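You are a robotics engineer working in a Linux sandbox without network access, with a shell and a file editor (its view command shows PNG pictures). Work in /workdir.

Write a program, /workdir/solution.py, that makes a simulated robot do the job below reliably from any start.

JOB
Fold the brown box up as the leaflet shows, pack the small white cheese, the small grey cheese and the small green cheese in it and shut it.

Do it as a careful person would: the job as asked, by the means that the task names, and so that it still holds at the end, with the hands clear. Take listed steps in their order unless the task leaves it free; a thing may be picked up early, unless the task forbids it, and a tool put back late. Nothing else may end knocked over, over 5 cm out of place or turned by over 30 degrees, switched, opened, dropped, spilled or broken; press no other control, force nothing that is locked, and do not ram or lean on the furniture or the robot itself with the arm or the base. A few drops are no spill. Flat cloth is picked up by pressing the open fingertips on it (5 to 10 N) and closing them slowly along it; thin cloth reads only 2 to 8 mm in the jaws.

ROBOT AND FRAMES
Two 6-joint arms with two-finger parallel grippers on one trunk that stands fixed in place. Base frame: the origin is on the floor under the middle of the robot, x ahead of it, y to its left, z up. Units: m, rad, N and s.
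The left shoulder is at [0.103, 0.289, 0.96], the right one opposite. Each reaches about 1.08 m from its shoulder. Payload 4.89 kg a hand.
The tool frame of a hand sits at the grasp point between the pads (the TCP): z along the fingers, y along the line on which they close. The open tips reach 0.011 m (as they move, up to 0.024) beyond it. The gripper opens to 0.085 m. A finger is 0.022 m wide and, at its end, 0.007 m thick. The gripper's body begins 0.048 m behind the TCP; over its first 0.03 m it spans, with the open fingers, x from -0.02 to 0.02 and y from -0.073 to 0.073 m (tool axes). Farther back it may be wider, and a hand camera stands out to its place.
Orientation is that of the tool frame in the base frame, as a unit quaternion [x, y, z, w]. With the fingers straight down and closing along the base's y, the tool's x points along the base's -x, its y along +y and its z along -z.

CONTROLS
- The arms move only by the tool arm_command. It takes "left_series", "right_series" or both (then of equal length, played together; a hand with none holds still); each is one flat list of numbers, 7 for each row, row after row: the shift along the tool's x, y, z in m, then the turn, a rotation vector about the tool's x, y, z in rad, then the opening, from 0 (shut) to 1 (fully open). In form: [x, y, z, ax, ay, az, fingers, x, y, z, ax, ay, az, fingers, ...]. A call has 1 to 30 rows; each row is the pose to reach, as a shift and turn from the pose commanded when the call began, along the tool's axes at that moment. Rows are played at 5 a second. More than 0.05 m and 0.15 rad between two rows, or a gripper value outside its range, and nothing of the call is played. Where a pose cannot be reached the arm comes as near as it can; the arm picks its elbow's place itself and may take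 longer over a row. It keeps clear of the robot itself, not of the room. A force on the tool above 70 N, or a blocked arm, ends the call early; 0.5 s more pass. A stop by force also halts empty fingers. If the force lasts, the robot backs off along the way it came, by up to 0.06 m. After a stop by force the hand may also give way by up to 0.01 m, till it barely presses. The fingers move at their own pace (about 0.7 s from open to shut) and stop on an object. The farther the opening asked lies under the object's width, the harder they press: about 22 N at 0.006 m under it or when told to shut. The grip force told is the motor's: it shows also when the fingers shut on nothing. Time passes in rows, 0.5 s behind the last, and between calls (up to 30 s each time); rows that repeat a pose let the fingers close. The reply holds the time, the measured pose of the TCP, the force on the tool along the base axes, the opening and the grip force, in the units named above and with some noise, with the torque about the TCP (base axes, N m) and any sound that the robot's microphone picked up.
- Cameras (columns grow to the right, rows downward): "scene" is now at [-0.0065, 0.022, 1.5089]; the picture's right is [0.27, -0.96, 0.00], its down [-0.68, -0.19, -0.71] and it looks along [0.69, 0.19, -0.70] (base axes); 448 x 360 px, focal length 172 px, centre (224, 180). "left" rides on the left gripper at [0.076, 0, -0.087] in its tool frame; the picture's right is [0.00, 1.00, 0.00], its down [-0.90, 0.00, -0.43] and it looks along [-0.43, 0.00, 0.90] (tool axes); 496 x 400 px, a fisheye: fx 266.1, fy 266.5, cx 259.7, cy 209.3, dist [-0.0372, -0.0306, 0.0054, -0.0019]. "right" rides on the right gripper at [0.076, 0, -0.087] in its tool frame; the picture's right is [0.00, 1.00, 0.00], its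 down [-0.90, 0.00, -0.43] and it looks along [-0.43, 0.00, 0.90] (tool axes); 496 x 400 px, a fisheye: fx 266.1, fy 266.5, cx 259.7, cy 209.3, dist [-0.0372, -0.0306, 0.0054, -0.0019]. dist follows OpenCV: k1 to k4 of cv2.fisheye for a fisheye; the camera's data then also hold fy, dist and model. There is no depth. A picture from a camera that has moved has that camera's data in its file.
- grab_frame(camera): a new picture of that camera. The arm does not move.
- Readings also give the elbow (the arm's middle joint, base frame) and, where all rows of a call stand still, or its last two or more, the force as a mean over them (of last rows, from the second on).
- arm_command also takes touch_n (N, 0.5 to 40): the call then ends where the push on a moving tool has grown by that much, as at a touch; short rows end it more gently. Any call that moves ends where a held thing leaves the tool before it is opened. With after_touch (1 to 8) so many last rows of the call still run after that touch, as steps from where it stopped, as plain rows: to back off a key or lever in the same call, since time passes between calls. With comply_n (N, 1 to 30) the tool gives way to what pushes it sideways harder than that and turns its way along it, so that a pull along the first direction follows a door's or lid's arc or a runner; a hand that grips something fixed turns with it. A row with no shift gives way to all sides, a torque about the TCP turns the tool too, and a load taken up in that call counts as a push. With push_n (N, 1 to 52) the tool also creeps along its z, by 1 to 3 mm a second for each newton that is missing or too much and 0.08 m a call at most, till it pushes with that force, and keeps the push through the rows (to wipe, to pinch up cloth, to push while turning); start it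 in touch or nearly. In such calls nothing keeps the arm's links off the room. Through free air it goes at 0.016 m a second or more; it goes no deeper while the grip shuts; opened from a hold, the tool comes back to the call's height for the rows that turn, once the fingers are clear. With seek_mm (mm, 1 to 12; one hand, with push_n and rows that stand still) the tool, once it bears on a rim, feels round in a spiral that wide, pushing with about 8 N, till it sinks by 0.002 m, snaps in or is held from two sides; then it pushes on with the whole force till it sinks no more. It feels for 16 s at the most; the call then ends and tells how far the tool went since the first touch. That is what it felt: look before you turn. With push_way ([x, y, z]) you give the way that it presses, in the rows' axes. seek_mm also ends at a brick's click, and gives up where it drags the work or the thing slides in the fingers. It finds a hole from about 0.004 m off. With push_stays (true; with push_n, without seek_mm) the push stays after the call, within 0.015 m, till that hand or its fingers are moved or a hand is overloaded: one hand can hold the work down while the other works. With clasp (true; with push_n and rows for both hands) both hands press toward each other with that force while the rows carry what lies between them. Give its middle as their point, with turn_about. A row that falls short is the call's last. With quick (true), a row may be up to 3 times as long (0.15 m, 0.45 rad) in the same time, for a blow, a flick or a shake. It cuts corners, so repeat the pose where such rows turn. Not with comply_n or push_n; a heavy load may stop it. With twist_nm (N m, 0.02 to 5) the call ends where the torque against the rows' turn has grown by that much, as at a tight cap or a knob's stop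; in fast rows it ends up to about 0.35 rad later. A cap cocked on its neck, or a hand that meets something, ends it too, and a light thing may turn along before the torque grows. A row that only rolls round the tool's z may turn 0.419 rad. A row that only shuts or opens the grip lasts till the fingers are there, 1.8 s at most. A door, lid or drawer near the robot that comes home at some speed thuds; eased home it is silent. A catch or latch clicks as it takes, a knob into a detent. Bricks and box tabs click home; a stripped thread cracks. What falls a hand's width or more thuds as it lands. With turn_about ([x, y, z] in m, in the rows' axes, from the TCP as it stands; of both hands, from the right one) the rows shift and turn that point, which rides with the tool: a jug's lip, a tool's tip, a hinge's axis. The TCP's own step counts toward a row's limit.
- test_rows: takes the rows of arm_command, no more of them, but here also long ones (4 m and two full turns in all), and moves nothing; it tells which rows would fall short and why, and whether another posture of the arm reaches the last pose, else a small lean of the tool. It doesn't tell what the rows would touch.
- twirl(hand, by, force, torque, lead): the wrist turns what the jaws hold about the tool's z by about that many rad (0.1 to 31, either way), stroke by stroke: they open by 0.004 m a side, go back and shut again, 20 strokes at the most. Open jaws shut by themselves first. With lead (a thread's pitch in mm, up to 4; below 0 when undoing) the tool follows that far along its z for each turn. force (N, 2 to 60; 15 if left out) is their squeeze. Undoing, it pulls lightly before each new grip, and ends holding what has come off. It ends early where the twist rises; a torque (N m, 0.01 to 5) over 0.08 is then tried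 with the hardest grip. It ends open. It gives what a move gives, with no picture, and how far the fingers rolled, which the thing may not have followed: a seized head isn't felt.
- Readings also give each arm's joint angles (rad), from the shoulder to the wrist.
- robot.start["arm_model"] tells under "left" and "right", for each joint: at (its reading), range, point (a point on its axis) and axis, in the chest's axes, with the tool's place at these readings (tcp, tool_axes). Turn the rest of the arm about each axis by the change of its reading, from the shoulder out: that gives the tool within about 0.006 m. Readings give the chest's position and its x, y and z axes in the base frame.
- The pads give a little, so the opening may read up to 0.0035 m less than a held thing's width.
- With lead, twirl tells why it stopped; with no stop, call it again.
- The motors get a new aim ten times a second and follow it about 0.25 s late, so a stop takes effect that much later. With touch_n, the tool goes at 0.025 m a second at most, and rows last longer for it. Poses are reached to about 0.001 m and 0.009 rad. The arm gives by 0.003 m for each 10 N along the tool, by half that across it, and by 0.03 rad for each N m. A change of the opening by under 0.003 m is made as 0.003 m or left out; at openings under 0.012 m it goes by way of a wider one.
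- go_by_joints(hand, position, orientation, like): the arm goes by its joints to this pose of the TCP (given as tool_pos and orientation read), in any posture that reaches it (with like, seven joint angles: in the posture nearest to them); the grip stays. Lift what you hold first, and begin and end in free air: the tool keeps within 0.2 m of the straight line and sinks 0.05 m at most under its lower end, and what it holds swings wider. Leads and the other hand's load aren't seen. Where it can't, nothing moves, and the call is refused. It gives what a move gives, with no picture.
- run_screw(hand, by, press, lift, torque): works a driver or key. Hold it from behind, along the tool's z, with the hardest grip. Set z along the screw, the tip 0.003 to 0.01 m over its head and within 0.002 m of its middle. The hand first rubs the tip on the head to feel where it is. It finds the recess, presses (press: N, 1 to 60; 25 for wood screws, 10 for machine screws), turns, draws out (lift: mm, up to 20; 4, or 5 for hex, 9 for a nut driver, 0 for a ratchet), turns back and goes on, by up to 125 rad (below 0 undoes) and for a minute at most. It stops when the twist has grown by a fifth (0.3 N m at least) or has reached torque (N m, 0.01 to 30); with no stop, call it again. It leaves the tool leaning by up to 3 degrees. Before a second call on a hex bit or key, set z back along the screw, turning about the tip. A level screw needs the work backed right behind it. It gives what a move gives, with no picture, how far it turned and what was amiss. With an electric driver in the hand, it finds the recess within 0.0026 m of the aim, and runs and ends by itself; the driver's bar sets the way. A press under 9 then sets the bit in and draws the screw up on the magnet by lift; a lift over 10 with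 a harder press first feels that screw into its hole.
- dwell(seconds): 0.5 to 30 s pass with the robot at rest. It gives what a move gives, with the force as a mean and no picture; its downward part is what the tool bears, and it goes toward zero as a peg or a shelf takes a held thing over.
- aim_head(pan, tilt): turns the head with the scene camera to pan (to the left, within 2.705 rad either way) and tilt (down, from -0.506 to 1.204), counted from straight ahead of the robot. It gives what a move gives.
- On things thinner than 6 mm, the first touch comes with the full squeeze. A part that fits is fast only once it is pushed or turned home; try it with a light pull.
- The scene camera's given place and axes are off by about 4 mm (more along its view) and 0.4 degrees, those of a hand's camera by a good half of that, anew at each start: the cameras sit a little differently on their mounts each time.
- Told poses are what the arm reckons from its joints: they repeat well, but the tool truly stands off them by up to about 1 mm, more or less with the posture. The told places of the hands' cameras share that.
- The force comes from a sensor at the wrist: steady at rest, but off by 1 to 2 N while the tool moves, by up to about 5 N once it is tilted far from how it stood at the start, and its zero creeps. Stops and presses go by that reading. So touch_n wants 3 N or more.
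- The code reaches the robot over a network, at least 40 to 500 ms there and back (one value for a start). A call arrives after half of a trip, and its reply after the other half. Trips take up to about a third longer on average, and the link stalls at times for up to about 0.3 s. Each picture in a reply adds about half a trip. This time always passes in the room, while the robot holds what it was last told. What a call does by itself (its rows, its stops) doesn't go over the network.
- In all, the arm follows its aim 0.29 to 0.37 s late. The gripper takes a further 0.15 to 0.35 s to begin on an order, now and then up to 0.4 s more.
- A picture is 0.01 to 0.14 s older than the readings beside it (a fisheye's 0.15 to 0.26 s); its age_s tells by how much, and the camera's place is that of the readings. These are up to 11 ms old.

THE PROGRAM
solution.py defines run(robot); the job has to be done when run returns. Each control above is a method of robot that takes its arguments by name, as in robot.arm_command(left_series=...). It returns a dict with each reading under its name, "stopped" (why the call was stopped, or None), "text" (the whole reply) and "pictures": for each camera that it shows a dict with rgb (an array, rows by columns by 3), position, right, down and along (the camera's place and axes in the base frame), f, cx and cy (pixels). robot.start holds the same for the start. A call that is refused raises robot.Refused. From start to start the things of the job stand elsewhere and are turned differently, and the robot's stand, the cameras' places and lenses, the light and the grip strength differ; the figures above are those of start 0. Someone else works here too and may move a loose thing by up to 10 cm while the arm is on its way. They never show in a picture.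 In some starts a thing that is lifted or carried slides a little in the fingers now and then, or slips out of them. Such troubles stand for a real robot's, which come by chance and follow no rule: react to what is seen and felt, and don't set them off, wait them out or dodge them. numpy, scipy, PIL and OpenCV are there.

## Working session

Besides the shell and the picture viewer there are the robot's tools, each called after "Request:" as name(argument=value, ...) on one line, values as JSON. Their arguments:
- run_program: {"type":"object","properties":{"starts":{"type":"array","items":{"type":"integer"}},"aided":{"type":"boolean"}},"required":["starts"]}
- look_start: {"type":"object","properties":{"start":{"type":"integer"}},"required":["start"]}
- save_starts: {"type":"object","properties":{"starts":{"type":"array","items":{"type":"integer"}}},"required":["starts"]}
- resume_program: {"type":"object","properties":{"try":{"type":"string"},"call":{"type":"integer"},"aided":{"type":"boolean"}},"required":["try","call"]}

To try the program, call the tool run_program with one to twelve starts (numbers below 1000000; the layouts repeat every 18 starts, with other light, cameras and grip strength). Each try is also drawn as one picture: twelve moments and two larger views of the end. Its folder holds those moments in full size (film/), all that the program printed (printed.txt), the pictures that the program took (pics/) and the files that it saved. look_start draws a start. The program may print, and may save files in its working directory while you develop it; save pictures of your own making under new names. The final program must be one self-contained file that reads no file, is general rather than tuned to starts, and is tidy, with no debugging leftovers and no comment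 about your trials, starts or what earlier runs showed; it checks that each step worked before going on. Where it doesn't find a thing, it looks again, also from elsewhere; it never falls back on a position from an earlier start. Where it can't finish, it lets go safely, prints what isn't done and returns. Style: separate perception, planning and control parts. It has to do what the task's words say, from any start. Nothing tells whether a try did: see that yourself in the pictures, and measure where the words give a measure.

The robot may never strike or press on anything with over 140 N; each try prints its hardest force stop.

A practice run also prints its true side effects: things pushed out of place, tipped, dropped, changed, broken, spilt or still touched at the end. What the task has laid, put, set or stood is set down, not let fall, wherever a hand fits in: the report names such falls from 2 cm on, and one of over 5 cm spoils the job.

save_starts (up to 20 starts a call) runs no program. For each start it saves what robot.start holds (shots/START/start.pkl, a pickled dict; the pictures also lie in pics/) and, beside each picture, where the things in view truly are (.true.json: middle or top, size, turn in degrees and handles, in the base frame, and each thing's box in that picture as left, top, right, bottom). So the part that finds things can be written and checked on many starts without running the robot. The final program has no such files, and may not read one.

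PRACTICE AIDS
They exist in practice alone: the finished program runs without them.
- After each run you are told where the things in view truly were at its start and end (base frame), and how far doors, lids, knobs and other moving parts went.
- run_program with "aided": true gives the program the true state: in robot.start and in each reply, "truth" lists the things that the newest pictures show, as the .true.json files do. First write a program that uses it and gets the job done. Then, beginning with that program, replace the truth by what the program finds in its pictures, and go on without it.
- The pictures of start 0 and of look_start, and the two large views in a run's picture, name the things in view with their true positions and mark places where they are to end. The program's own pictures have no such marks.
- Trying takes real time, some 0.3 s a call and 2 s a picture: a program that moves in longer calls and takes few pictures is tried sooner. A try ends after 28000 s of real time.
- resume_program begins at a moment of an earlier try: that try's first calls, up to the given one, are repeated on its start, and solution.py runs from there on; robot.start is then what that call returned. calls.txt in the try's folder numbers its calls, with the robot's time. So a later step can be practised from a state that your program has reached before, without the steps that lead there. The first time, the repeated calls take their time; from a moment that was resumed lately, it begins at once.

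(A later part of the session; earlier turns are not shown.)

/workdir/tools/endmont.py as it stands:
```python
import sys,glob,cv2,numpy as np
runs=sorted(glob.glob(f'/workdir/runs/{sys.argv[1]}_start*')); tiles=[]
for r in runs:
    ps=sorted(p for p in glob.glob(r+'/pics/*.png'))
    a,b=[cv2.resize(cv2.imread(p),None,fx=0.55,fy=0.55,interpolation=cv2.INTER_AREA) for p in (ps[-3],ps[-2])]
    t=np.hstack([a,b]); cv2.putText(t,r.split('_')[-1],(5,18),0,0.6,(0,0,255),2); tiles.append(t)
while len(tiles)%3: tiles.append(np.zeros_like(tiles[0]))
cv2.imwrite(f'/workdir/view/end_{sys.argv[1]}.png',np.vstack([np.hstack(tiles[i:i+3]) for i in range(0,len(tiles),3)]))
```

View /workdir/view/end_054.png

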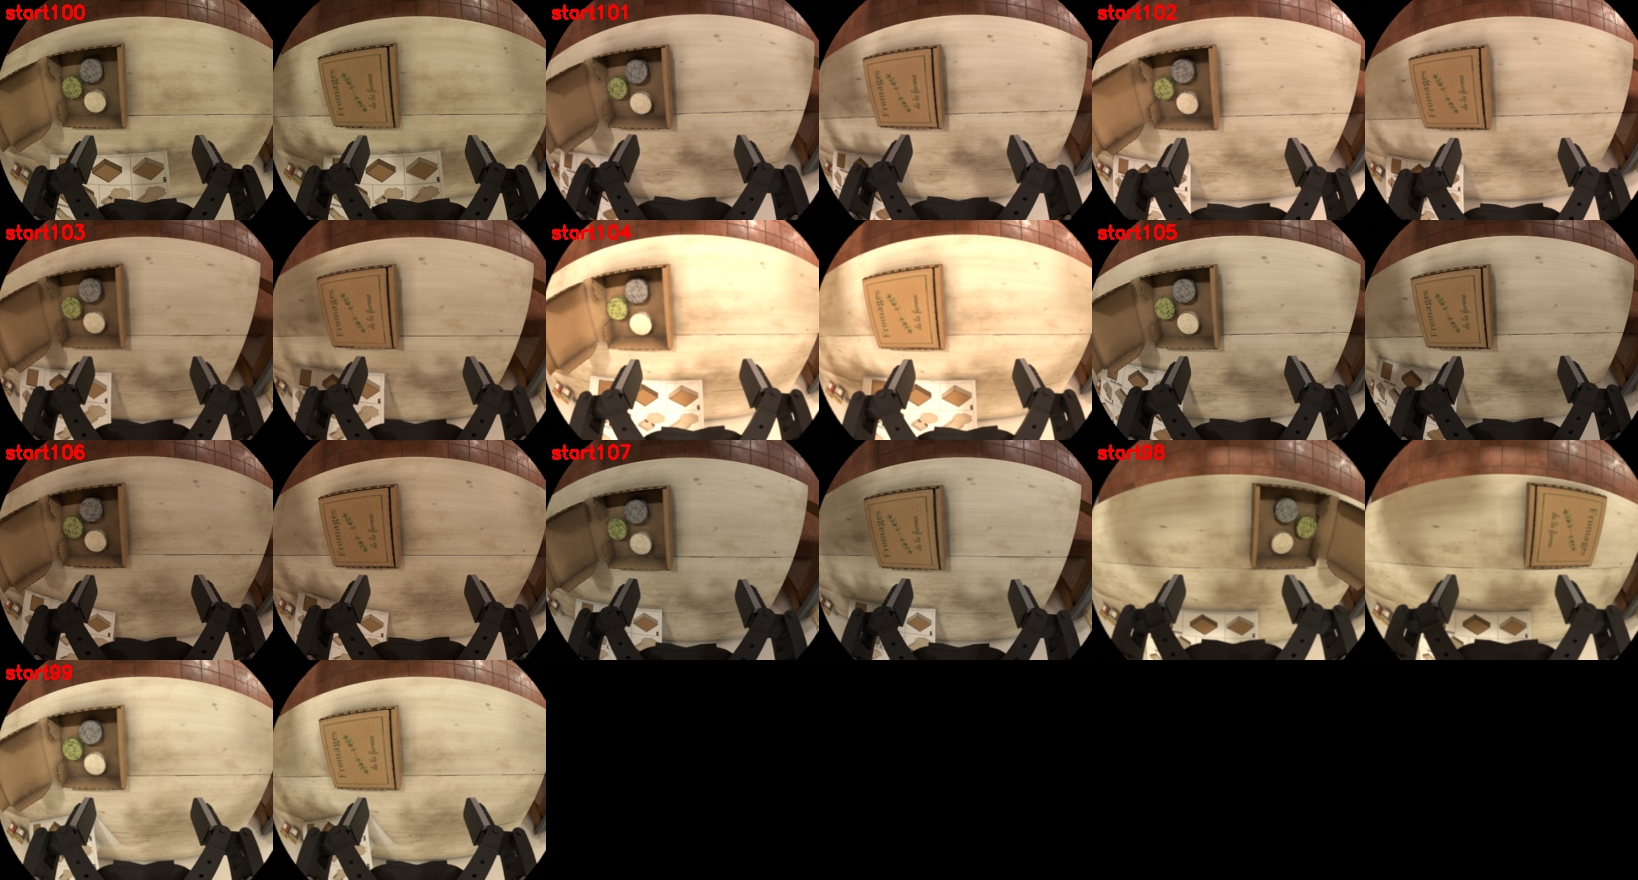

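View /workdir/view/end_053.png

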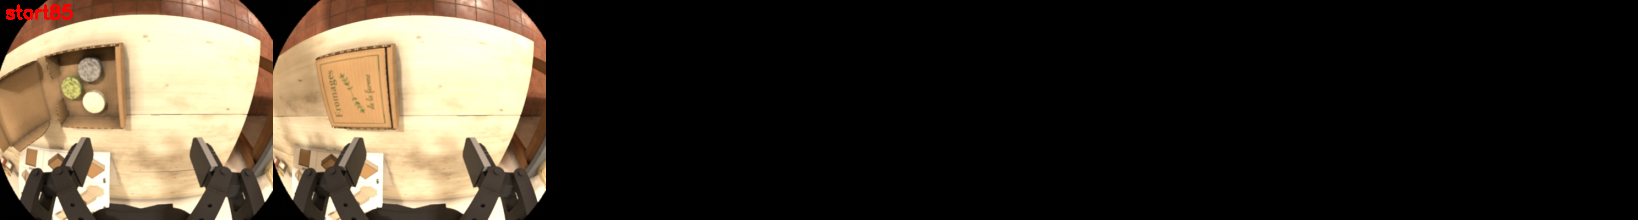

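Request:
run_program(starts=[90,91,92,93,94,95,96,97])

```text
start 90: the program ran to its end; ended at 555 s after 294 calls; force stops 0; side effects: none; picture: runs/055_start90/film.png
truly, at the start (base frame, m): brown box middle [0.849, 0.042, 0.741], turned 164.0 degrees; small white cheese middle [0.683, 0.216, 0.749], turned -79.0 degrees; brown box inside top [0.848, 0.04, 0.743], turned 164.0 degrees; small grey cheese middle [0.802, 0.312, 0.749], turned 140.0 degrees; small green cheese middle [0.935, 0.286, 0.749], turned -61.0 degrees; brown box right lid wing middle [0.693, -0.132, 0.741], turned to 0.0 degrees (shut 90.0, open 0.0); brown box right back ear middle [0.713, -0.029, 0.741], turned to 0.0 degrees (shut 90.0, open 0.0); brown box right side middle [0.742, 0.073, 0.741], turned to 0.0 degrees (shut 90.0, open 0.0); brown box lid middle [0.791, -0.157, 0.741], turned to 0.0 degrees (shut 90.0, open 0.0); brown box back wall middle [0.819, -0.06, 0.741], turned to -0.0 degrees (shut 90.0, open 0.0); brown box lid flap middle [0.764, -0.25, 0.741], turned to 0.0 degrees (shut 90.0, open 0.0); brown box right front ear middle [0.772, 0.176, 0.741], turned to -0.0 degrees (shut 90.0, open 0.0)
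truly, at the end (base frame, m): brown box middle [0.739, -0.096, 0.741], turned 179.0 degrees; brown box wall top middle [0.741, -0.017, 0.791], turned to 88.2 degrees (shut 90.0, open 0.0); brown box lid flap middle [0.741, -0.025, 0.769], turned to 86.6 degrees (shut 90.0, open 0.0); brown box front wall middle [0.741, -0.014, 0.766], turned to 89.4 degrees (shut 90.0, open 0.0); brown box inner wall middle [0.741, -0.021, 0.767], turned to 91.1 degrees (shut 90.0, open 0.0); brown box right front ear middle [0.683, -0.016, 0.766], turned to 89.6 degrees (shut 90.0, open 0.0); brown box lid middle [0.739, -0.103, 0.79], turned to 93.0 degrees (shut 90.0, open 0.0); brown box back wall middle [0.738, -0.178, 0.766], turned to 87.4 degrees (shut 90.0, open 0.0); brown box right lid wing middle [0.657, -0.098, 0.771], turned to 89.0 degrees (shut 90.0, open 0.0); brown box right side middle [0.653, -0.094, 0.766], turned to 89.3 degrees (shut 90.0, open 0.0); brown box left lid wing middle [0.822, -0.101, 0.771], turned to 87.8 degrees (shut 90.0, open 0.0); brown box left side middle [0.826, -0.097, 0.766], turned to 89.3 degrees (shut 90.0, open 0.0)
truly, parts that move: brown box right lid wing turns from 90 (shut) to 0 (open) degrees: 0 at the start, 0 to 155.1 on the way, 89 at the end; brown box right back ear turns from 90 (shut) to 0 (open) degrees: 0 at the start, -30.7 to 164.1 on the way, 89.4 at the end; brown box right side turns from 90 (shut) to 0 (open) degrees: 0 at the start, 0 to 147.5 on the way, 89.3 at the end; brown box lid turns from 90 (shut) to 0 (open) degrees: 0 at the start, -0.4 to 93 on the way, 93 at the end; brown box back wall turns from 90 (shut) to 0 (open) degrees: -0 at the start, -1.2 to 90.6 on the way, 87.4 at the end; brown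 box lid flap turns from 90 (shut) to 0 (open) degrees: 0 at the start, 0 to 99 on the way, 86.6 at the end; brown box right front ear turns from 90 (shut) to 0 (open) degrees: -0 at the start, -30.8 to 147.5 on the way, 89.6 at the end; brown box front wall turns from 90 (shut) to 0 (open) degrees: -0 at the start, -0.2 to 90.5 on the way, 89.4 at the end
Setback: the jaws missed the white cheese.
The box is folded, packed and shut.

start 91: the program ran to its end; ended at 510 s after 259 calls; force stops 0; side effects: none; picture: runs/055_start91/film.png
truly, at the start (base frame, m): brown box middle [0.817, -0.061, 0.741], turned -175.0 degrees; small white cheese middle [0.675, 0.325, 0.749], turned 68.0 degrees; brown box inside top [0.818, -0.063, 0.743], turned -175.0 degrees; small grey cheese middle [0.921, 0.363, 0.749], turned 90.0 degrees; small green cheese middle [0.927, 0.251, 0.749], turned 88.0 degrees; brown box right back ear middle [0.716, -0.176, 0.741], turned to 0.0 degrees (shut 90.0, open 0.0); brown box right side middle [0.707, -0.071, 0.741], turned to 0.0 degrees (shut 90.0, open 0.0); brown box right lid wing middle [0.735, -0.279, 0.741], turned to 0.0 degrees (shut 90.0, open 0.0); brown box back wall middle [0.827, -0.167, 0.741], turned to -0.0 degrees (shut 90.0, open 0.0); brown box lid middle [0.835, -0.268, 0.741], turned to 0.0 degrees (shut 90.0, open 0.0); brown box right front ear middle [0.697, 0.036, 0.741], turned to -0.0 degrees (shut 90.0, open 0.0); brown box front wall middle [0.808, 0.045, 0.741], turned to -0.0 degrees (shut 90.0, open 0.0); brown box lid flap middle [0.844, -0.364, 0.741], turned to 0.0 degrees (shut 90.0, open 0.0); brown box left back ear middle [0.937, -0.157, 0.741], turned to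 0.0 degrees (shut 90.0, open 0.0); brown box wall top middle [0.806, 0.073, 0.741], turned to -0.0 degrees (shut 90.0, open 0.0); brown box left side middle [0.928, -0.051, 0.741], turned to 0.0 degrees (shut 90.0, open 0.0)
truly, at the end (base frame, m): brown box middle [0.738, -0.095, 0.741], turned 179.0 degrees; brown box wall top middle [0.739, -0.017, 0.791], turned to 88.9 degrees (shut 90.0, open 0.0); brown box lid flap middle [0.739, -0.025, 0.775], turned to 88.4 degrees (shut 90.0, open 0.0); brown box front wall middle [0.739, -0.013, 0.766], turned to 89.4 degrees (shut 90.0, open 0.0); brown box right front ear middle [0.681, -0.016, 0.766], turned to 89.6 degrees (shut 90.0, open 0.0); brown box lid middle [0.738, -0.102, 0.793], turned to 90.9 degrees (shut 90.0, open 0.0); brown box back wall middle [0.737, -0.178, 0.766], turned to 87.3 degrees (shut 90.0, open 0.0); brown box right back ear middle [0.677, -0.173, 0.766], turned to 89.4 degrees (shut 90.0, open 0.0); brown box right lid wing middle [0.655, -0.098, 0.774], turned to 89.1 degrees (shut 90.0, open 0.0); brown box right side middle [0.651, -0.094, 0.766], turned to 89.4 degrees (shut 90.0, open 0.0); brown box left side middle [0.824, -0.096, 0.766], turned to 89.4 degrees (shut 90.0, open 0.0)
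truly, parts that move: brown box right back ear turns from 90 (shut) to 0 (open) degrees: 0 at the start, -28 to 164.4 on the way, 89.4 at the end; brown box right side turns from 90 (shut) to 0 (open) degrees: 0 at the start, 0 to 146.9 on the way, 89.4 at the end; brown box right lid wing turns from 90 (shut) to 0 (open) degrees: 0 at the start, 0 to 155 on the way, 89.1 at the end; brown box back wall turns from 90 (shut) to 0 (open) degrees: -0 at the start, -1.3 to 90.6 on the way, 87.3 at the end; brown box lid turns from 90 (shut) to 0 (open) degrees: 0 at the start, -0.3 to 90.9 on the way, 90.9 at the end; brown box right front ear turns from 90 (shut) to 0 (open) degrees: -0 at the start, -28 to 148.8 on the way, 89.6 at the end; brown box front wall turns from 90 (shut) to 0 (open) degrees: -0 at the start, -0.2 to 90.5 on the way, 89.4 at the end; brown box lid flap turns from 90 (shut) to 0 (open) degrees: 0 at the start, 0 to 102.2 on the way, 88.4 at the end
The box is folded, packed and shut.

start 92: the program ran to its end; ended at 571 s after 286 calls; force stops 0; side effects: none; picture: runs/055_start92/film.png
truly, at the start (base frame, m): brown box middle [0.837, -0.155, 0.741], turned -162.0 degrees; small white cheese middle [0.724, 0.049, 0.749], turned 84.0 degrees; brown box inside top [0.837, -0.157, 0.743], turned -162.0 degrees; small grey cheese middle [0.865, 0.132, 0.749], turned -65.0 degrees; small green cheese middle [0.829, 0.232, 0.749], turned -26.0 degrees; brown box right back ear middle [0.765, -0.291, 0.741], turned to 0.0 degrees (shut 90.0, open 0.0); brown box right side middle [0.731, -0.19, 0.741], turned to 0.0 degrees (shut 90.0, open 0.0); brown box right lid wing middle [0.808, -0.387, 0.741], turned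 to 0.0 degrees (shut 90.0, open 0.0); brown box back wall middle [0.87, -0.256, 0.741], turned to -0.0 degrees (shut 90.0, open 0.0); brown box right front ear middle [0.698, -0.088, 0.741], turned to -0.0 degrees (shut 90.0, open 0.0); brown box lid middle [0.902, -0.352, 0.741], turned to 0.0 degrees (shut 90.0, open 0.0); brown box lid flap middle [0.933, -0.444, 0.741], turned to 0.0 degrees (shut 90.0, open 0.0); brown box front wall middle [0.803, -0.054, 0.741], turned to -0.0 degrees (shut 90.0, open 0.0); brown box inner wall middle [0.786, -0.002, 0.741], turned to 0.0 degrees (shut 90.0, open 0.0); brown box wall top middle [0.795, -0.028, 0.741], turned to -0.0 degrees (shut 90.0, open 0.0); brown box left back ear middle [0.976, -0.221, 0.741], turned to 0.0 degrees (shut 90.0, open 0.0)
truly, at the end (base frame, m): brown box middle [0.743, -0.092, 0.741], turned 180.0 degrees; brown box wall top middle [0.744, -0.013, 0.791], turned to 89.4 degrees (shut 90.0, open 0.0); brown box lid flap middle [0.744, -0.022, 0.771], turned to 87.3 degrees (shut 90.0, open 0.0); brown box front wall middle [0.744, -0.01, 0.766], turned to 89.4 degrees (shut 90.0, open 0.0); brown box inner wall middle [0.744, -0.017, 0.766], turned to 89.8 degrees (shut 90.0, open 0.0); brown box right front ear middle [0.686, -0.013, 0.766], turned to 89.6 degrees (shut 90.0, open 0.0); brown box lid middle [0.743, -0.099, 0.791], turned to 92.3 degrees (shut 90.0, open 0.0); brown box back wall middle [0.742, -0.175, 0.766], turned to 87.4 degrees (shut 90.0, open 0.0); brown box right lid wing middle [0.661, -0.095, 0.772], turned to 89.2 degrees (shut 90.0, open 0.0); brown box right side middle [0.656, -0.091, 0.766], turned to 89.4 degrees (shut 90.0, open 0.0); brown box left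 lid wing middle [0.826, -0.096, 0.772], turned to 87.8 degrees (shut 90.0, open 0.0); brown box left side middle [0.83, -0.093, 0.766], turned to 89.4 degrees (shut 90.0, open 0.0); box leaflet middle [1.122, -0.176, 0.873], turned -85.0 degrees
truly, parts that move: brown box right back ear turns from 90 (shut) to 0 (open) degrees: 0 at the start, -36.3 to 163.9 on the way, 89.4 at the end; brown box right side turns from 90 (shut) to 0 (open) degrees: 0 at the start, 0 to 148.9 on the way, 89.4 at the end; brown box right lid wing turns from 90 (shut) to 0 (open) degrees: 0 at the start, 0 to 155.1 on the way, 89.2 at the end; brown box back wall turns from 90 (shut) to 0 (open) degrees: -0 at the start, -1.3 to 90.6 on the way, 87.4 at the end; brown box right front ear turns from 90 (shut) to 0 (open) degrees: -0 at the start, -36.3 to 149.2 on the way, 89.6 at the end; brown box lid turns from 90 (shut) to 0 (open) degrees: 0 at the start, -0.4 to 92.3 on the way, 92.3 at the end; brown box lid flap turns from 90 (shut) to 0 (open) degrees: 0 at the start, 0 to 103.3 on the way, 87.3 at the end; brown box front wall turns from 90 (shut) to 0 (open) degrees: -0 at the start, -0.2 to 90.5 on the way, 89.4 at the end
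The box is folded, packed and shut.

start 93: the program ran to its end; ended at 583 s after 282 calls; force stops 0; side effects: none; picture: runs/055_start93/film.png
truly, at the start (base frame, m): brown box middle [0.73, 0.013, 0.741], turned -164.0 degrees; small white cheese middle [0.652, 0.215, 0.749], turned 48.0 degrees; brown box inside top [0.73, 0.011, 0.743], turned -164.0 degrees; small grey cheese middle [0.952, 0.074, 0.749], turned 24.0 degrees; small green cheese middle [0.915, 0.205, 0.749], turned -173.0 degrees; brown box right back ear middle [0.653, -0.12, 0.741], turned to 0.0 degrees (shut 90.0, open 0.0); brown box right side middle [0.623, -0.018, 0.741], turned to 0.0 degrees (shut 90.0, open 0.0); brown box right lid wing middle [0.692, -0.217, 0.741], turned to 0.0 degrees (shut 90.0, open 0.0); brown box right front ear middle [0.593, 0.085, 0.741], turned to -0.0 degrees (shut 90.0, open 0.0); brown box back wall middle [0.76, -0.089, 0.741], turned to -0.0 degrees (shut 90.0, open 0.0); brown box inner wall middle [0.685, 0.168, 0.741], turned to 0.0 degrees (shut 90.0, open 0.0); brown box lid middle [0.788, -0.186, 0.741], turned to 0.0 degrees (shut 90.0, open 0.0); brown box wall top middle [0.692, 0.142, 0.741], turned to -0.0 degrees (shut 90.0, open 0.0); brown box front wall middle [0.7, 0.115, 0.741], turned to -0.0 degrees (shut 90.0, open 0.0); brown box lid flap middle [0.815, -0.279, 0.741], turned to 0.0 degrees (shut 90.0, open 0.0); brown box left back ear middle [0.866, -0.057, 0.741], turned to 0.0 degrees (shut 90.0, open 0.0)
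truly, at the end (base frame, m): brown box middle [0.738, -0.092, 0.741], turned 179.0 degrees; brown box wall top middle [0.739, -0.013, 0.791], turned to 88.0 degrees (shut 90.0, open 0.0); brown box lid flap middle [0.739, -0.022, 0.771], turned to 87.0 degrees (shut 90.0, open 0.0); brown box front wall middle [0.739, -0.01, 0.766], turned to 89.4 degrees (shut 90.0, open 0.0); brown box inner wall middle [0.739, -0.017, 0.767], turned to 91.2 degrees (shut 90.0, open 0.0); brown box right front ear middle [0.682, -0.012, 0.766], turned to 89.6 degrees (shut 90.0, open 0.0); brown box lid middle [0.737, -0.099, 0.791], turned to 92.5 degrees (shut 90.0, open 0.0); brown box back wall middle [0.736, -0.175, 0.766], turned to 87.4 degrees (shut 90.0, open 0.0); brown box right lid wing middle [0.655, -0.094, 0.772], turned to 87.8 degrees (shut 90.0, open 0.0); brown box right side middle [0.651, -0.09, 0.766], turned to 89.4 degrees (shut 90.0, open 0.0); brown box left side middle [0.824, -0.094, 0.766], turned to 89.3 degrees (shut 90.0, open 0.0)
truly, parts that move: brown box right back ear turns from 90 (shut) to 0 (open) degrees: 0 at the start, -27.9 to 168 on the way, 89.4 at the end; brown box right side turns from 90 (shut) to 0 (open) degrees: 0 at the start, 0 to 146.6 on the way, 89.4 at the end; brown box right lid wing turns from 90 (shut) to 0 (open) degrees: 0 at the start, 0 to 151.4 on the way, 87.8 at the end; brown box right front ear turns from 90 (shut) to 0 (open) degrees: -0 at the start, -27.9 to 148.7 on the way, 89.6 at the end; brown box back wall turns from 90 (shut) to 0 (open) degrees: -0 at the start, -1.3 to 90.6 on the way, 87.4 at the end; brown box inner wall turns from 90 (shut) to 0 (open) degrees: 0 at the start, 0 to 127.5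 on the way, 91.2 at the end; brown box lid turns from 90 (shut) to 0 (open) degrees: 0 at the start, -0.4 to 92.5 on the way, 92.5 at the end; brown box wall top turns from 90 (shut) to 0 (open) degrees: -0 at the start, -0 to 92.7 on the way, 88 at the end
The box is folded, packed and shut.

start 94: the program ran to its end; ended at 514 s after 269 calls; force stops 0; side effects: none; picture: runs/055_start94/film.png
truly, at the start (base frame, m): brown box middle [0.752, -0.058, 0.741], turned -158.0 degrees; small white cheese middle [0.761, 0.202, 0.749], turned -169.0 degrees; brown box inside top [0.753, -0.06, 0.743], turned -158.0 degrees; small grey cheese middle [0.884, 0.177, 0.749], turned 57.0 degrees; small green cheese middle [0.76, 0.314, 0.749], turned -148.0 degrees; brown box right back ear middle [0.69, -0.199, 0.741], turned to 0.0 degrees (shut 90.0, open 0.0); brown box right lid wing middle [0.739, -0.291, 0.741], turned to 0.0 degrees (shut 90.0, open 0.0); brown box right side middle [0.649, -0.101, 0.741], turned to 0.0 degrees (shut 90.0, open 0.0); brown box back wall middle [0.793, -0.157, 0.741], turned to -0.0 degrees (shut 90.0, open 0.0); brown box lid middle [0.831, -0.25, 0.741], turned to 0.0 degrees (shut 90.0, open 0.0); brown box right front ear middle [0.608, -0.001, 0.741], turned to -0.0 degrees (shut 90.0, open 0.0); brown box lid flap middle [0.868, -0.339, 0.741], turned to 0.0 degrees (shut 90.0, open 0.0); brown box front wall middle [0.711, 0.04, 0.741], turned to -0.0 degrees (shut 90.0, open 0.0); brown box left back ear middle [0.895, -0.114, 0.741], turned to 0.0 degrees (shut 90.0, open 0.0); brown box left lid wing middle [0.925, -0.214, 0.741], turned to 0.0 degrees (shut 90.0, open 0.0); brown box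 inner wall middle [0.69, 0.091, 0.741], turned to 0.0 degrees (shut 90.0, open 0.0)
truly, at the end (base frame, m): brown box middle [0.736, -0.093, 0.741], turned 178.0 degrees; brown box inside top [0.736, -0.095, 0.743], turned 178.0 degrees; brown box wall top middle [0.738, -0.015, 0.791], turned to 87.8 degrees (shut 90.0, open 0.0); brown box front wall middle [0.739, -0.011, 0.766], turned to 89.4 degrees (shut 90.0, open 0.0); brown box lid flap middle [0.738, -0.023, 0.768], turned to 86.2 degrees (shut 90.0, open 0.0); brown box inner wall middle [0.738, -0.019, 0.767], turned to 91.6 degrees (shut 90.0, open 0.0); brown box right front ear middle [0.681, -0.013, 0.766], turned to 89.6 degrees (shut 90.0, open 0.0); brown box lid middle [0.736, -0.1, 0.79], turned to 93.3 degrees (shut 90.0, open 0.0); brown box back wall middle [0.734, -0.176, 0.766], turned to 87.4 degrees (shut 90.0, open 0.0); brown box right lid wing middle [0.653, -0.095, 0.771], turned to 87.8 degrees (shut 90.0, open 0.0); brown box right side middle [0.65, -0.091, 0.766], turned to 89.3 degrees (shut 90.0, open 0.0); brown box left side middle [0.823, -0.096, 0.766], turned to 89.3 degrees (shut 90.0, open 0.0); box leaflet middle [1.088, -0.043, 0.873], turned -84.0 degrees
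truly, parts that move: brown box right back ear turns from 90 (shut) to 0 (open) degrees: 0 at the start, -27.9 to 162.5 on the way, 89.4 at the end; brown box right lid wing turns from 90 (shut) to 0 (open) degrees: 0 at the start, 0 to 149.3 on the way, 87.8 at the end; brown box right side turns from 90 (shut) to 0 (open) degrees: 0 at the start, 0 to 146.8 on the way, 89.3 at the end; brown box back wall turns from 90 (shut) to 0 (open) degrees: -0 at the start, -1.3 to 90.6 on the way, 87.4 at the end; brown box lid turns from 90 (shut) to 0 (open) degrees: 0 at the start, -0.4 to 93.3 on the way, 93.3 at the end; brown box right front ear turns from 90 (shut) to 0 (open) degrees: -0 at the start, -27.9 to 148.8 on the way, 89.6 at the end; brown box lid flap turns from 90 (shut) to 0 (open) degrees: 0 at the start, 0 to 97.5 on the way, 86.2 at the end; brown box front wall turns from 90 (shut) to 0 (open) degrees: -0 at the start, -0.2 to 90.5 on the way, 89.4 at the end
The box is folded, packed and shut.

start 95: the program ran to its end; ended at 570 s after 322 calls; force stops 0; side effects: none; picture: runs/055_start95/film.png
truly, at the start (base frame, m): brown box middle [0.78, -0.139, 0.741], turned -172.0 degrees; small white cheese middle [1.054, 0.163, 0.749], turned 167.0 degrees; brown box inside top [0.781, -0.14, 0.743], turned -172.0 degrees; small grey cheese middle [0.736, 0.109, 0.749], turned -17.0 degrees; small green cheese middle [0.943, 0.004, 0.749], turned 6.0 degrees; brown box right back ear middle [0.686, -0.259, 0.741], turned to 0.0 degrees (shut 90.0, open 0.0); brown box right side middle [0.67, -0.155, 0.741], turned to 0.0 degrees (shut 90.0, open 0.0); brown box right lid wing middle [0.711, -0.362, 0.741],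 turned to 0.0 degrees (shut 90.0, open 0.0); brown box inner wall middle [0.757, 0.021, 0.741], turned to 0.0 degrees (shut 90.0, open 0.0); brown box right front ear middle [0.655, -0.049, 0.741], turned to -0.0 degrees (shut 90.0, open 0.0); brown box wall top middle [0.761, -0.006, 0.741], turned to -0.0 degrees (shut 90.0, open 0.0); brown box back wall middle [0.796, -0.244, 0.741], turned to -0.0 degrees (shut 90.0, open 0.0); brown box front wall middle [0.765, -0.034, 0.741], turned to -0.0 degrees (shut 90.0, open 0.0); brown box lid middle [0.81, -0.344, 0.741], turned to 0.0 degrees (shut 90.0, open 0.0); brown box left front ear middle [0.875, -0.016, 0.741], turned to -0.0 degrees (shut 90.0, open 0.0)
truly, at the end (base frame, m): brown box middle [0.74, -0.098, 0.741], turned 180.0 degrees; brown box inside top [0.74, -0.1, 0.743], turned 180.0 degrees; brown box wall top middle [0.74, -0.019, 0.791], turned to 88.2 degrees (shut 90.0, open 0.0); brown box lid flap middle [0.74, -0.028, 0.769], turned to 86.4 degrees (shut 90.0, open 0.0); brown box front wall middle [0.74, -0.016, 0.766], turned to 89.4 degrees (shut 90.0, open 0.0); brown box inner wall middle [0.74, -0.023, 0.767], turned to 91.1 degrees (shut 90.0, open 0.0); brown box lid middle [0.74, -0.105, 0.79], turned to 93.1 degrees (shut 90.0, open 0.0); brown box back wall middle [0.74, -0.181, 0.766], turned to 87.4 degrees (shut 90.0, open 0.0); brown box right back ear middle [0.68, -0.176, 0.766], turned to 89.4 degrees (shut 90.0, open 0.0); brown box right lid wing middle [0.657, -0.102, 0.771], turned to 87.9 degrees (shut 90.0, open 0.0); brown box right side middle [0.653, -0.098, 0.766], turned to 89.3 degrees (shut 90.0, open 0.0); brown box left lid wing middle [0.822, -0.102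, 0.771], turned to 87.8 degrees (shut 90.0, open 0.0); brown box left side middle [0.827, -0.098, 0.766], turned to 89.3 degrees (shut 90.0, open 0.0); box leaflet middle [1.095, -0.356, 0.873], turned -98.0 degrees
truly, parts that move: brown box right back ear turns from 90 (shut) to 0 (open) degrees: 0 at the start, -43.9 to 166.2 on the way, 89.4 at the end; brown box right side turns from 90 (shut) to 0 (open) degrees: 0 at the start, 0 to 150.8 on the way, 89.3 at the end; brown box right lid wing turns from 90 (shut) to 0 (open) degrees: 0 at the start, 0 to 152.5 on the way, 87.9 at the end; brown box inner wall turns from 90 (shut) to 0 (open) degrees: 0 at the start, 0 to 127.8 on the way, 91.1 at the end; brown box right front ear turns from 90 (shut) to 0 (open) degrees: -0 at the start, -43.9 to 149.1 on the way, 89.6 at the end; brown box wall top turns from 90 (shut) to 0 (open) degrees: -0 at the start, -0 to 92.4 on the way, 88.2 at the end; brown box back wall turns from 90 (shut) to 0 (open) degrees: -0 at the start, -1.3 to 90.6 on the way, 87.4 at the end; brown box front wall turns from 90 (shut) to 0 (open) degrees: -0 at the start, -0.2 to 90.5 on the way, 89.4 at the end
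Setback: the jaws missed the green cheese.
Setback: the cheese slipped out of the jaws.
The box is folded, packed and shut.

start 96: the program ran to its end; ended at 510 s after 270 calls; force stops 0; side effects: none; picture: runs/055_start96/film.png
truly, at the start (base frame, m): brown box middle [0.756, -0.168, 0.741], turned -177.0 degrees; small white cheese middle [0.747, 0.215, 0.749], turned -67.0 degrees; brown box inside top [0.757, -0.169, 0.743], turned -177.0 degrees; small grey cheese middle [0.832, 0.158, 0.749], turned 162.0 degrees; small green cheese middle [1.048, 0.081, 0.749], turned 65.0 degrees; brown box right lid wing middle [0.667, -0.383, 0.741], turned to 0.0 degrees (shut 90.0, open 0.0); brown box lid middle [0.767, -0.375, 0.741], turned to 0.0 degrees (shut 90.0, open 0.0); brown box right back ear middle [0.651, -0.279, 0.741], turned to 0.0 degrees (shut 90.0, open 0.0); brown box back wall middle [0.762, -0.274, 0.741], turned to -0.0 degrees (shut 90.0, open 0.0); brown box lid flap middle [0.773, -0.471, 0.741], turned to 0.0 degrees (shut 90.0, open 0.0); brown box left lid wing middle [0.868, -0.372, 0.741], turned to 0.0 degrees (shut 90.0, open 0.0); brown box left back ear middle [0.873, -0.267, 0.741], turned to 0.0 degrees (shut 90.0, open 0.0); brown box right side middle [0.645, -0.174, 0.741], turned to 0.0 degrees (shut 90.0, open 0.0); brown box left side middle [0.867, -0.162, 0.741], turned to 0.0 degrees (shut 90.0, open 0.0); box leaflet middle [1.033, -0.207, 0.873], turned -93.0 degrees; brown box front wall middle [0.751, -0.062, 0.741], turned to -0.0 degrees (shut 90.0, open 0.0)
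truly, at the end (base frame, m): brown box middle [0.735, -0.091, 0.741], turned 179.0 degrees; brown box wall top middle [0.736, -0.012, 0.791], turned to 88.9 degrees (shut 90.0, open 0.0); brown box lid flap middle [0.736, -0.021, 0.771], turned to 87.1 degrees (shut 90.0, open 0.0); brown box front wall middle [0.736, -0.009, 0.766], turned to 89.4 degrees (shut 90.0, open 0.0); brown box inner wall middle [0.736, -0.016, 0.766], turned to 90.2 degrees (shut 90.0, open 0.0); brown box right front ear middle [0.679, -0.011, 0.766], turned to 89.6 degrees (shut 90.0, open 0.0); brown box lid middle [0.734, -0.098, 0.791], turned to 92.5 degrees (shut 90.0, open 0.0); brown box back wall middle [0.733, -0.174, 0.766], turned to 87.4 degrees (shut 90.0, open 0.0); brown box right lid wing middle [0.652, -0.093, 0.772], turned to 87.8 degrees (shut 90.0, open 0.0); brown box right side middle [0.648, -0.089, 0.766], turned to 89.4 degrees (shut 90.0, open 0.0); brown box left lid wing middle [0.817, -0.097, 0.772], turned to 87.8 degrees (shut 90.0, open 0.0); brown box left side middle [0.821, -0.093, 0.766], turned to 89.4 degrees (shut 90.0, open 0.0); box leaflet middle [1.033, -0.207, 0.873], turned -93.0 degrees
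truly, parts that move: brown box right lid wing turns from 90 (shut) to 0 (open) degrees: 0 at the start, 0 to 152.1 on the way, 87.8 at the end; brown box lid turns from 90 (shut) to 0 (open) degrees: 0 at the start, -0.4 to 92.5 on the way, 92.5 at the end; brown box right back ear turns from 90 (shut) to 0 (open) degrees: 0 at the start, -27.9 to 165.5 on the way, 89.4 at the end; brown box back wall turns from 90 (shut) to 0 (open) degrees: -0 at the start, -1.3 to 90.6 on the way, 87.4 at the end; brown box lid flap turns from 90 (shut) to 0 (open) degrees: 0 at the start, 0 to 102 on the way, 87.1 at the end; brown box left lid wing turns from 90 (shut) to 0 (open) degrees: 0 at the start, 0 to 151.1 on the way, 87.8 at the end; brown box left back ear turns from 90 (shut) to 0 (open) degrees: 0 at the start, -24.3 to 159.3 on the way, 89.4 at the end; brown box right side turns from 90 (shut) to 0 (open) degrees: 0 at the start, 0 to 146.8 on the way, 89.4 at the end
The box is folded, packed and shut.

start 97: the program ran to its end; ended at 500 s after 268 calls; force stops 0; side effects: none; picture: runs/055_start97/film.png
truly, at the start (base frame, m): brown box middle [0.837, -0.118, 0.741], turned 162.0 degrees; small white cheese middle [0.701, 0.189, 0.749], turned 138.0 degrees; brown box inside top [0.836, -0.12, 0.743], turned 162.0 degrees; small grey cheese middle [0.86, 0.137, 0.749], turned 77.0 degrees; small green cheese middle [0.828, 0.267, 0.749], turned -87.0 degrees; brown box right back ear middle [0.699, -0.185, 0.741], turned to 0.0 degrees (shut 90.0, open 0.0); brown box right lid wing middle [0.676, -0.287, 0.741], turned to 0.0 degrees (shut 90.0, open 0.0); brown box right side middle [0.731, -0.084, 0.741], turned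 to 0.0 degrees (shut 90.0, open 0.0); brown box right front ear middle [0.764, 0.018, 0.741], turned to -0.0 degrees (shut 90.0, open 0.0); brown box lid middle [0.773, -0.315, 0.741], turned to 0.0 degrees (shut 90.0, open 0.0); brown box back wall middle [0.804, -0.219, 0.741], turned to -0.0 degrees (shut 90.0, open 0.0); brown box lid flap middle [0.744, -0.407, 0.741], turned to 0.0 degrees (shut 90.0, open 0.0)
truly, at the end (base frame, m): brown box middle [0.741, -0.094, 0.741], turned -180.0 degrees; brown box wall top middle [0.741, -0.015, 0.791], turned to 88.9 degrees (shut 90.0, open 0.0); brown box lid flap middle [0.741, -0.024, 0.771], turned to 87.3 degrees (shut 90.0, open 0.0); brown box front wall middle [0.741, -0.012, 0.766], turned to 89.4 degrees (shut 90.0, open 0.0); brown box inner wall middle [0.741, -0.019, 0.766], turned to 90.2 degrees (shut 90.0, open 0.0); brown box right front ear middle [0.683, -0.016, 0.766], turned to 89.6 degrees (shut 90.0, open 0.0); brown box lid middle [0.741, -0.101, 0.791], turned to 92.3 degrees (shut 90.0, open 0.0); brown box back wall middle [0.741, -0.177, 0.766], turned to 87.4 degrees (shut 90.0, open 0.0); brown box right back ear middle [0.682, -0.173, 0.766], turned to 89.4 degrees (shut 90.0, open 0.0); brown box right lid wing middle [0.659, -0.098, 0.772], turned to 88.7 degrees (shut 90.0, open 0.0); brown box right side middle [0.654, -0.094, 0.766], turned to 89.4 degrees (shut 90.0, open 0.0); brown box left side middle [0.828, -0.094, 0.766], turned to 89.4 degrees (shut 90.0, open 0.0); box leaflet middle [1.143, -0.267, 0.873], turned -83.0 degrees
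truly, parts that move: brown box right back ear turns from 90 (shut) to 0 (open) degrees: 0 at the start, -34.8 to 165.2 on the way, 89.4 at the end; brown box right lid wing turns from 90 (shut) to 0 (open) degrees: 0 at the start, 0 to 154.7 on the way, 88.7 at the end; brown box right side turns from 90 (shut) to 0 (open) degrees: 0 at the start, 0 to 148.5 on the way, 89.4 at the end; brown box right front ear turns from 90 (shut) to 0 (open) degrees: -0 at the start, -34.8 to 146.9 on the way, 89.6 at the end; brown box lid turns from 90 (shut) to 0 (open) degrees: 0 at the start, -0.4 to 92.3 on the way, 92.3 at the end; brown box back wall turns from 90 (shut) to 0 (open) degrees: -0 at the start, -1.4 to 90.6 on the way, 87.4 at the end; brown box lid flap turns from 90 (shut) to 0 (open) degrees: 0 at the start, 0 to 101.5 on the way, 87.3 at the end; brown box left back ear turns from 90 (shut) to 0 (open) degrees: 0 at the start, -27.9 to 161.2 on the way, 89.4 at the end
The box is folded, packed and shut.
```

```bash
cd /workdir && python3 tools/endmont.py 055 && cmp solution.py dev/final_053.py && echo same && for s in 90 95; do echo == $s; cat runs/055_start$s/printed.txt; done; ls runs/055_start95 runs/055_start95/pics | head -80
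```

```text
same
== 90
Setback: the jaws missed the white cheese.
The box is folded, packed and shut.
== 95
Setback: the jaws missed the green cheese.
Setback: the cheese slipped out of the jaws.
The box is folded, packed and shut.
runs/055_start95:
calls.txt
film
film.png
pics
printed.txt
solution.py

runs/055_start95/pics:
000_left.json
000_left.png
000_right.json
000_right.png
000_scene.json
000_scene.png
002_left.json
002_left.png
003_right.json
003_right.png
005_left.json
005_left.png
006_right.json
006_right.png
009_left.json
009_left.png
010_right.json
010_right.png
013_left.json
013_left.png
014_right.json
014_right.png
016_left.json
016_left.png
017_right.json
017_right.png
021_left.json
021_left.png
036_left.json
036_left.png
044_left.json
044_left.png
045_right.json
045_right.png
047_left.json
047_left.png
048_right.json
048_right.png
052_left.json
052_left.png
070_left.json
070_left.png
071_right.json
071_right.png
082_left.json
082_left.png
083_right.json
083_right.png
086_left.json
086_left.png
087_right.json
087_right.png
089_left.json
089_left.png
090_right.json
090_right.png
094_left.json
094_left.png
109_left.json
109_left.png
110_right.json
110_right.png
113_left.json
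113_left.png
145_left.json
145_left.png
146_right.json
146_right.png
165_left.json
165_left.png
166_right.json
```

View /workdir/view/end_055.png

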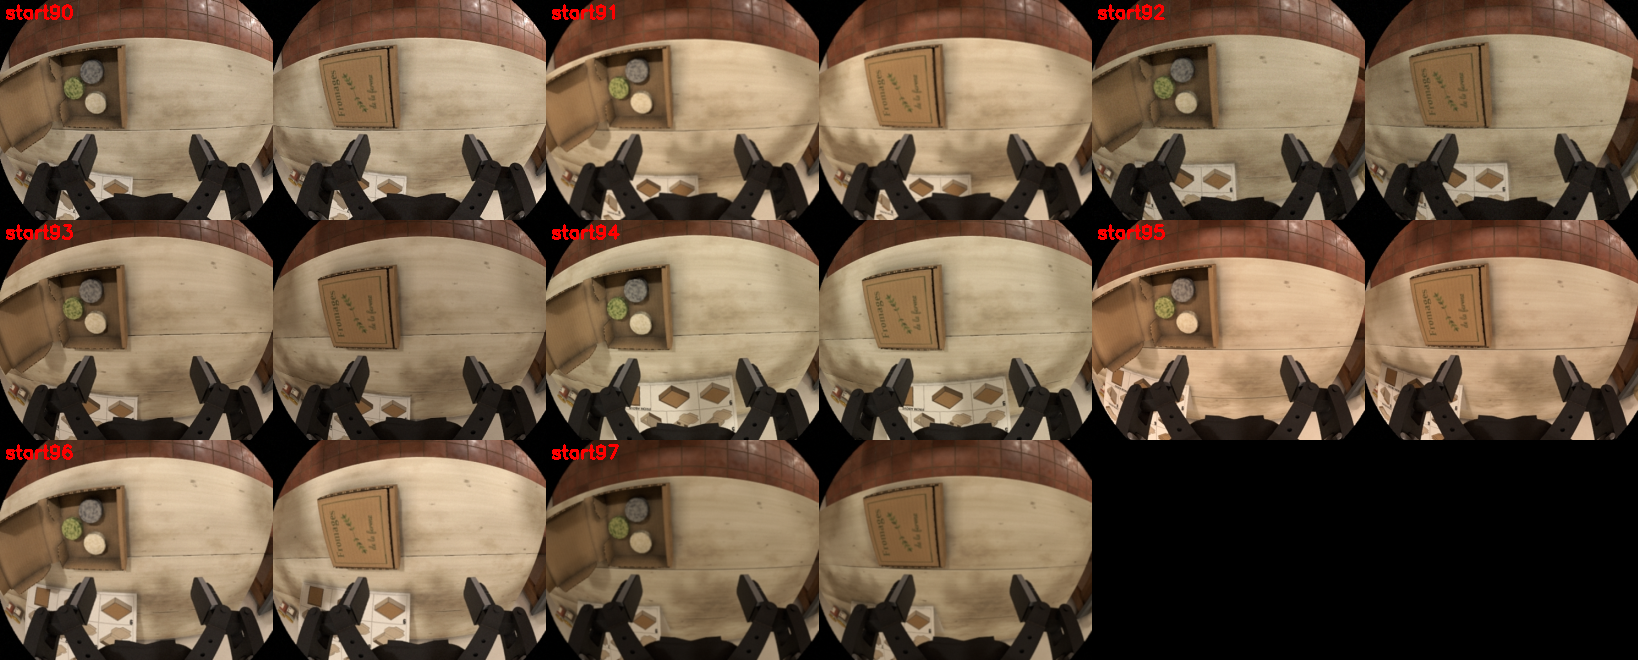

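View /workdir/runs/055_start95/film.png

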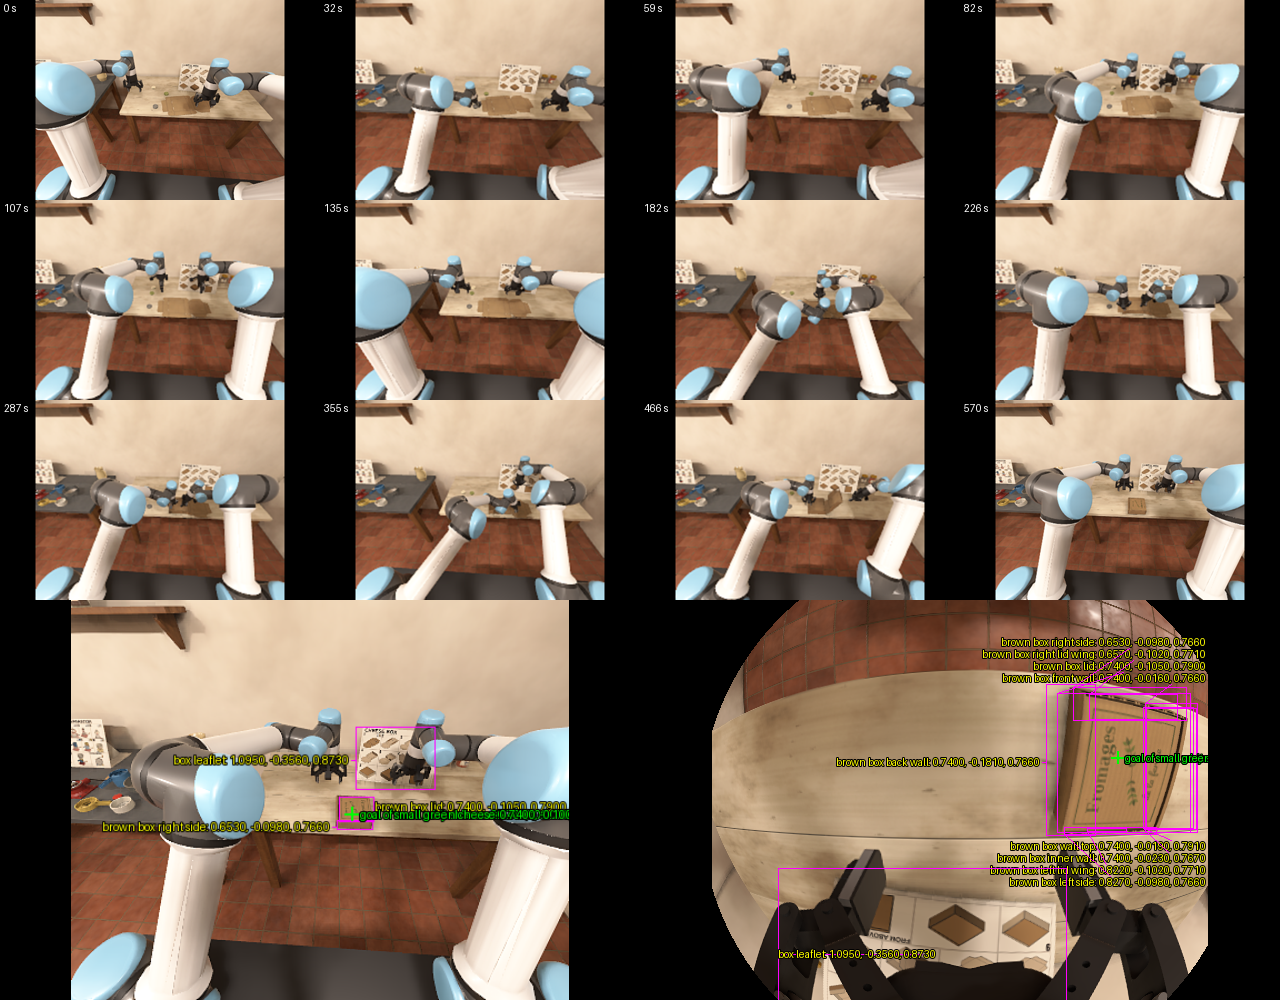

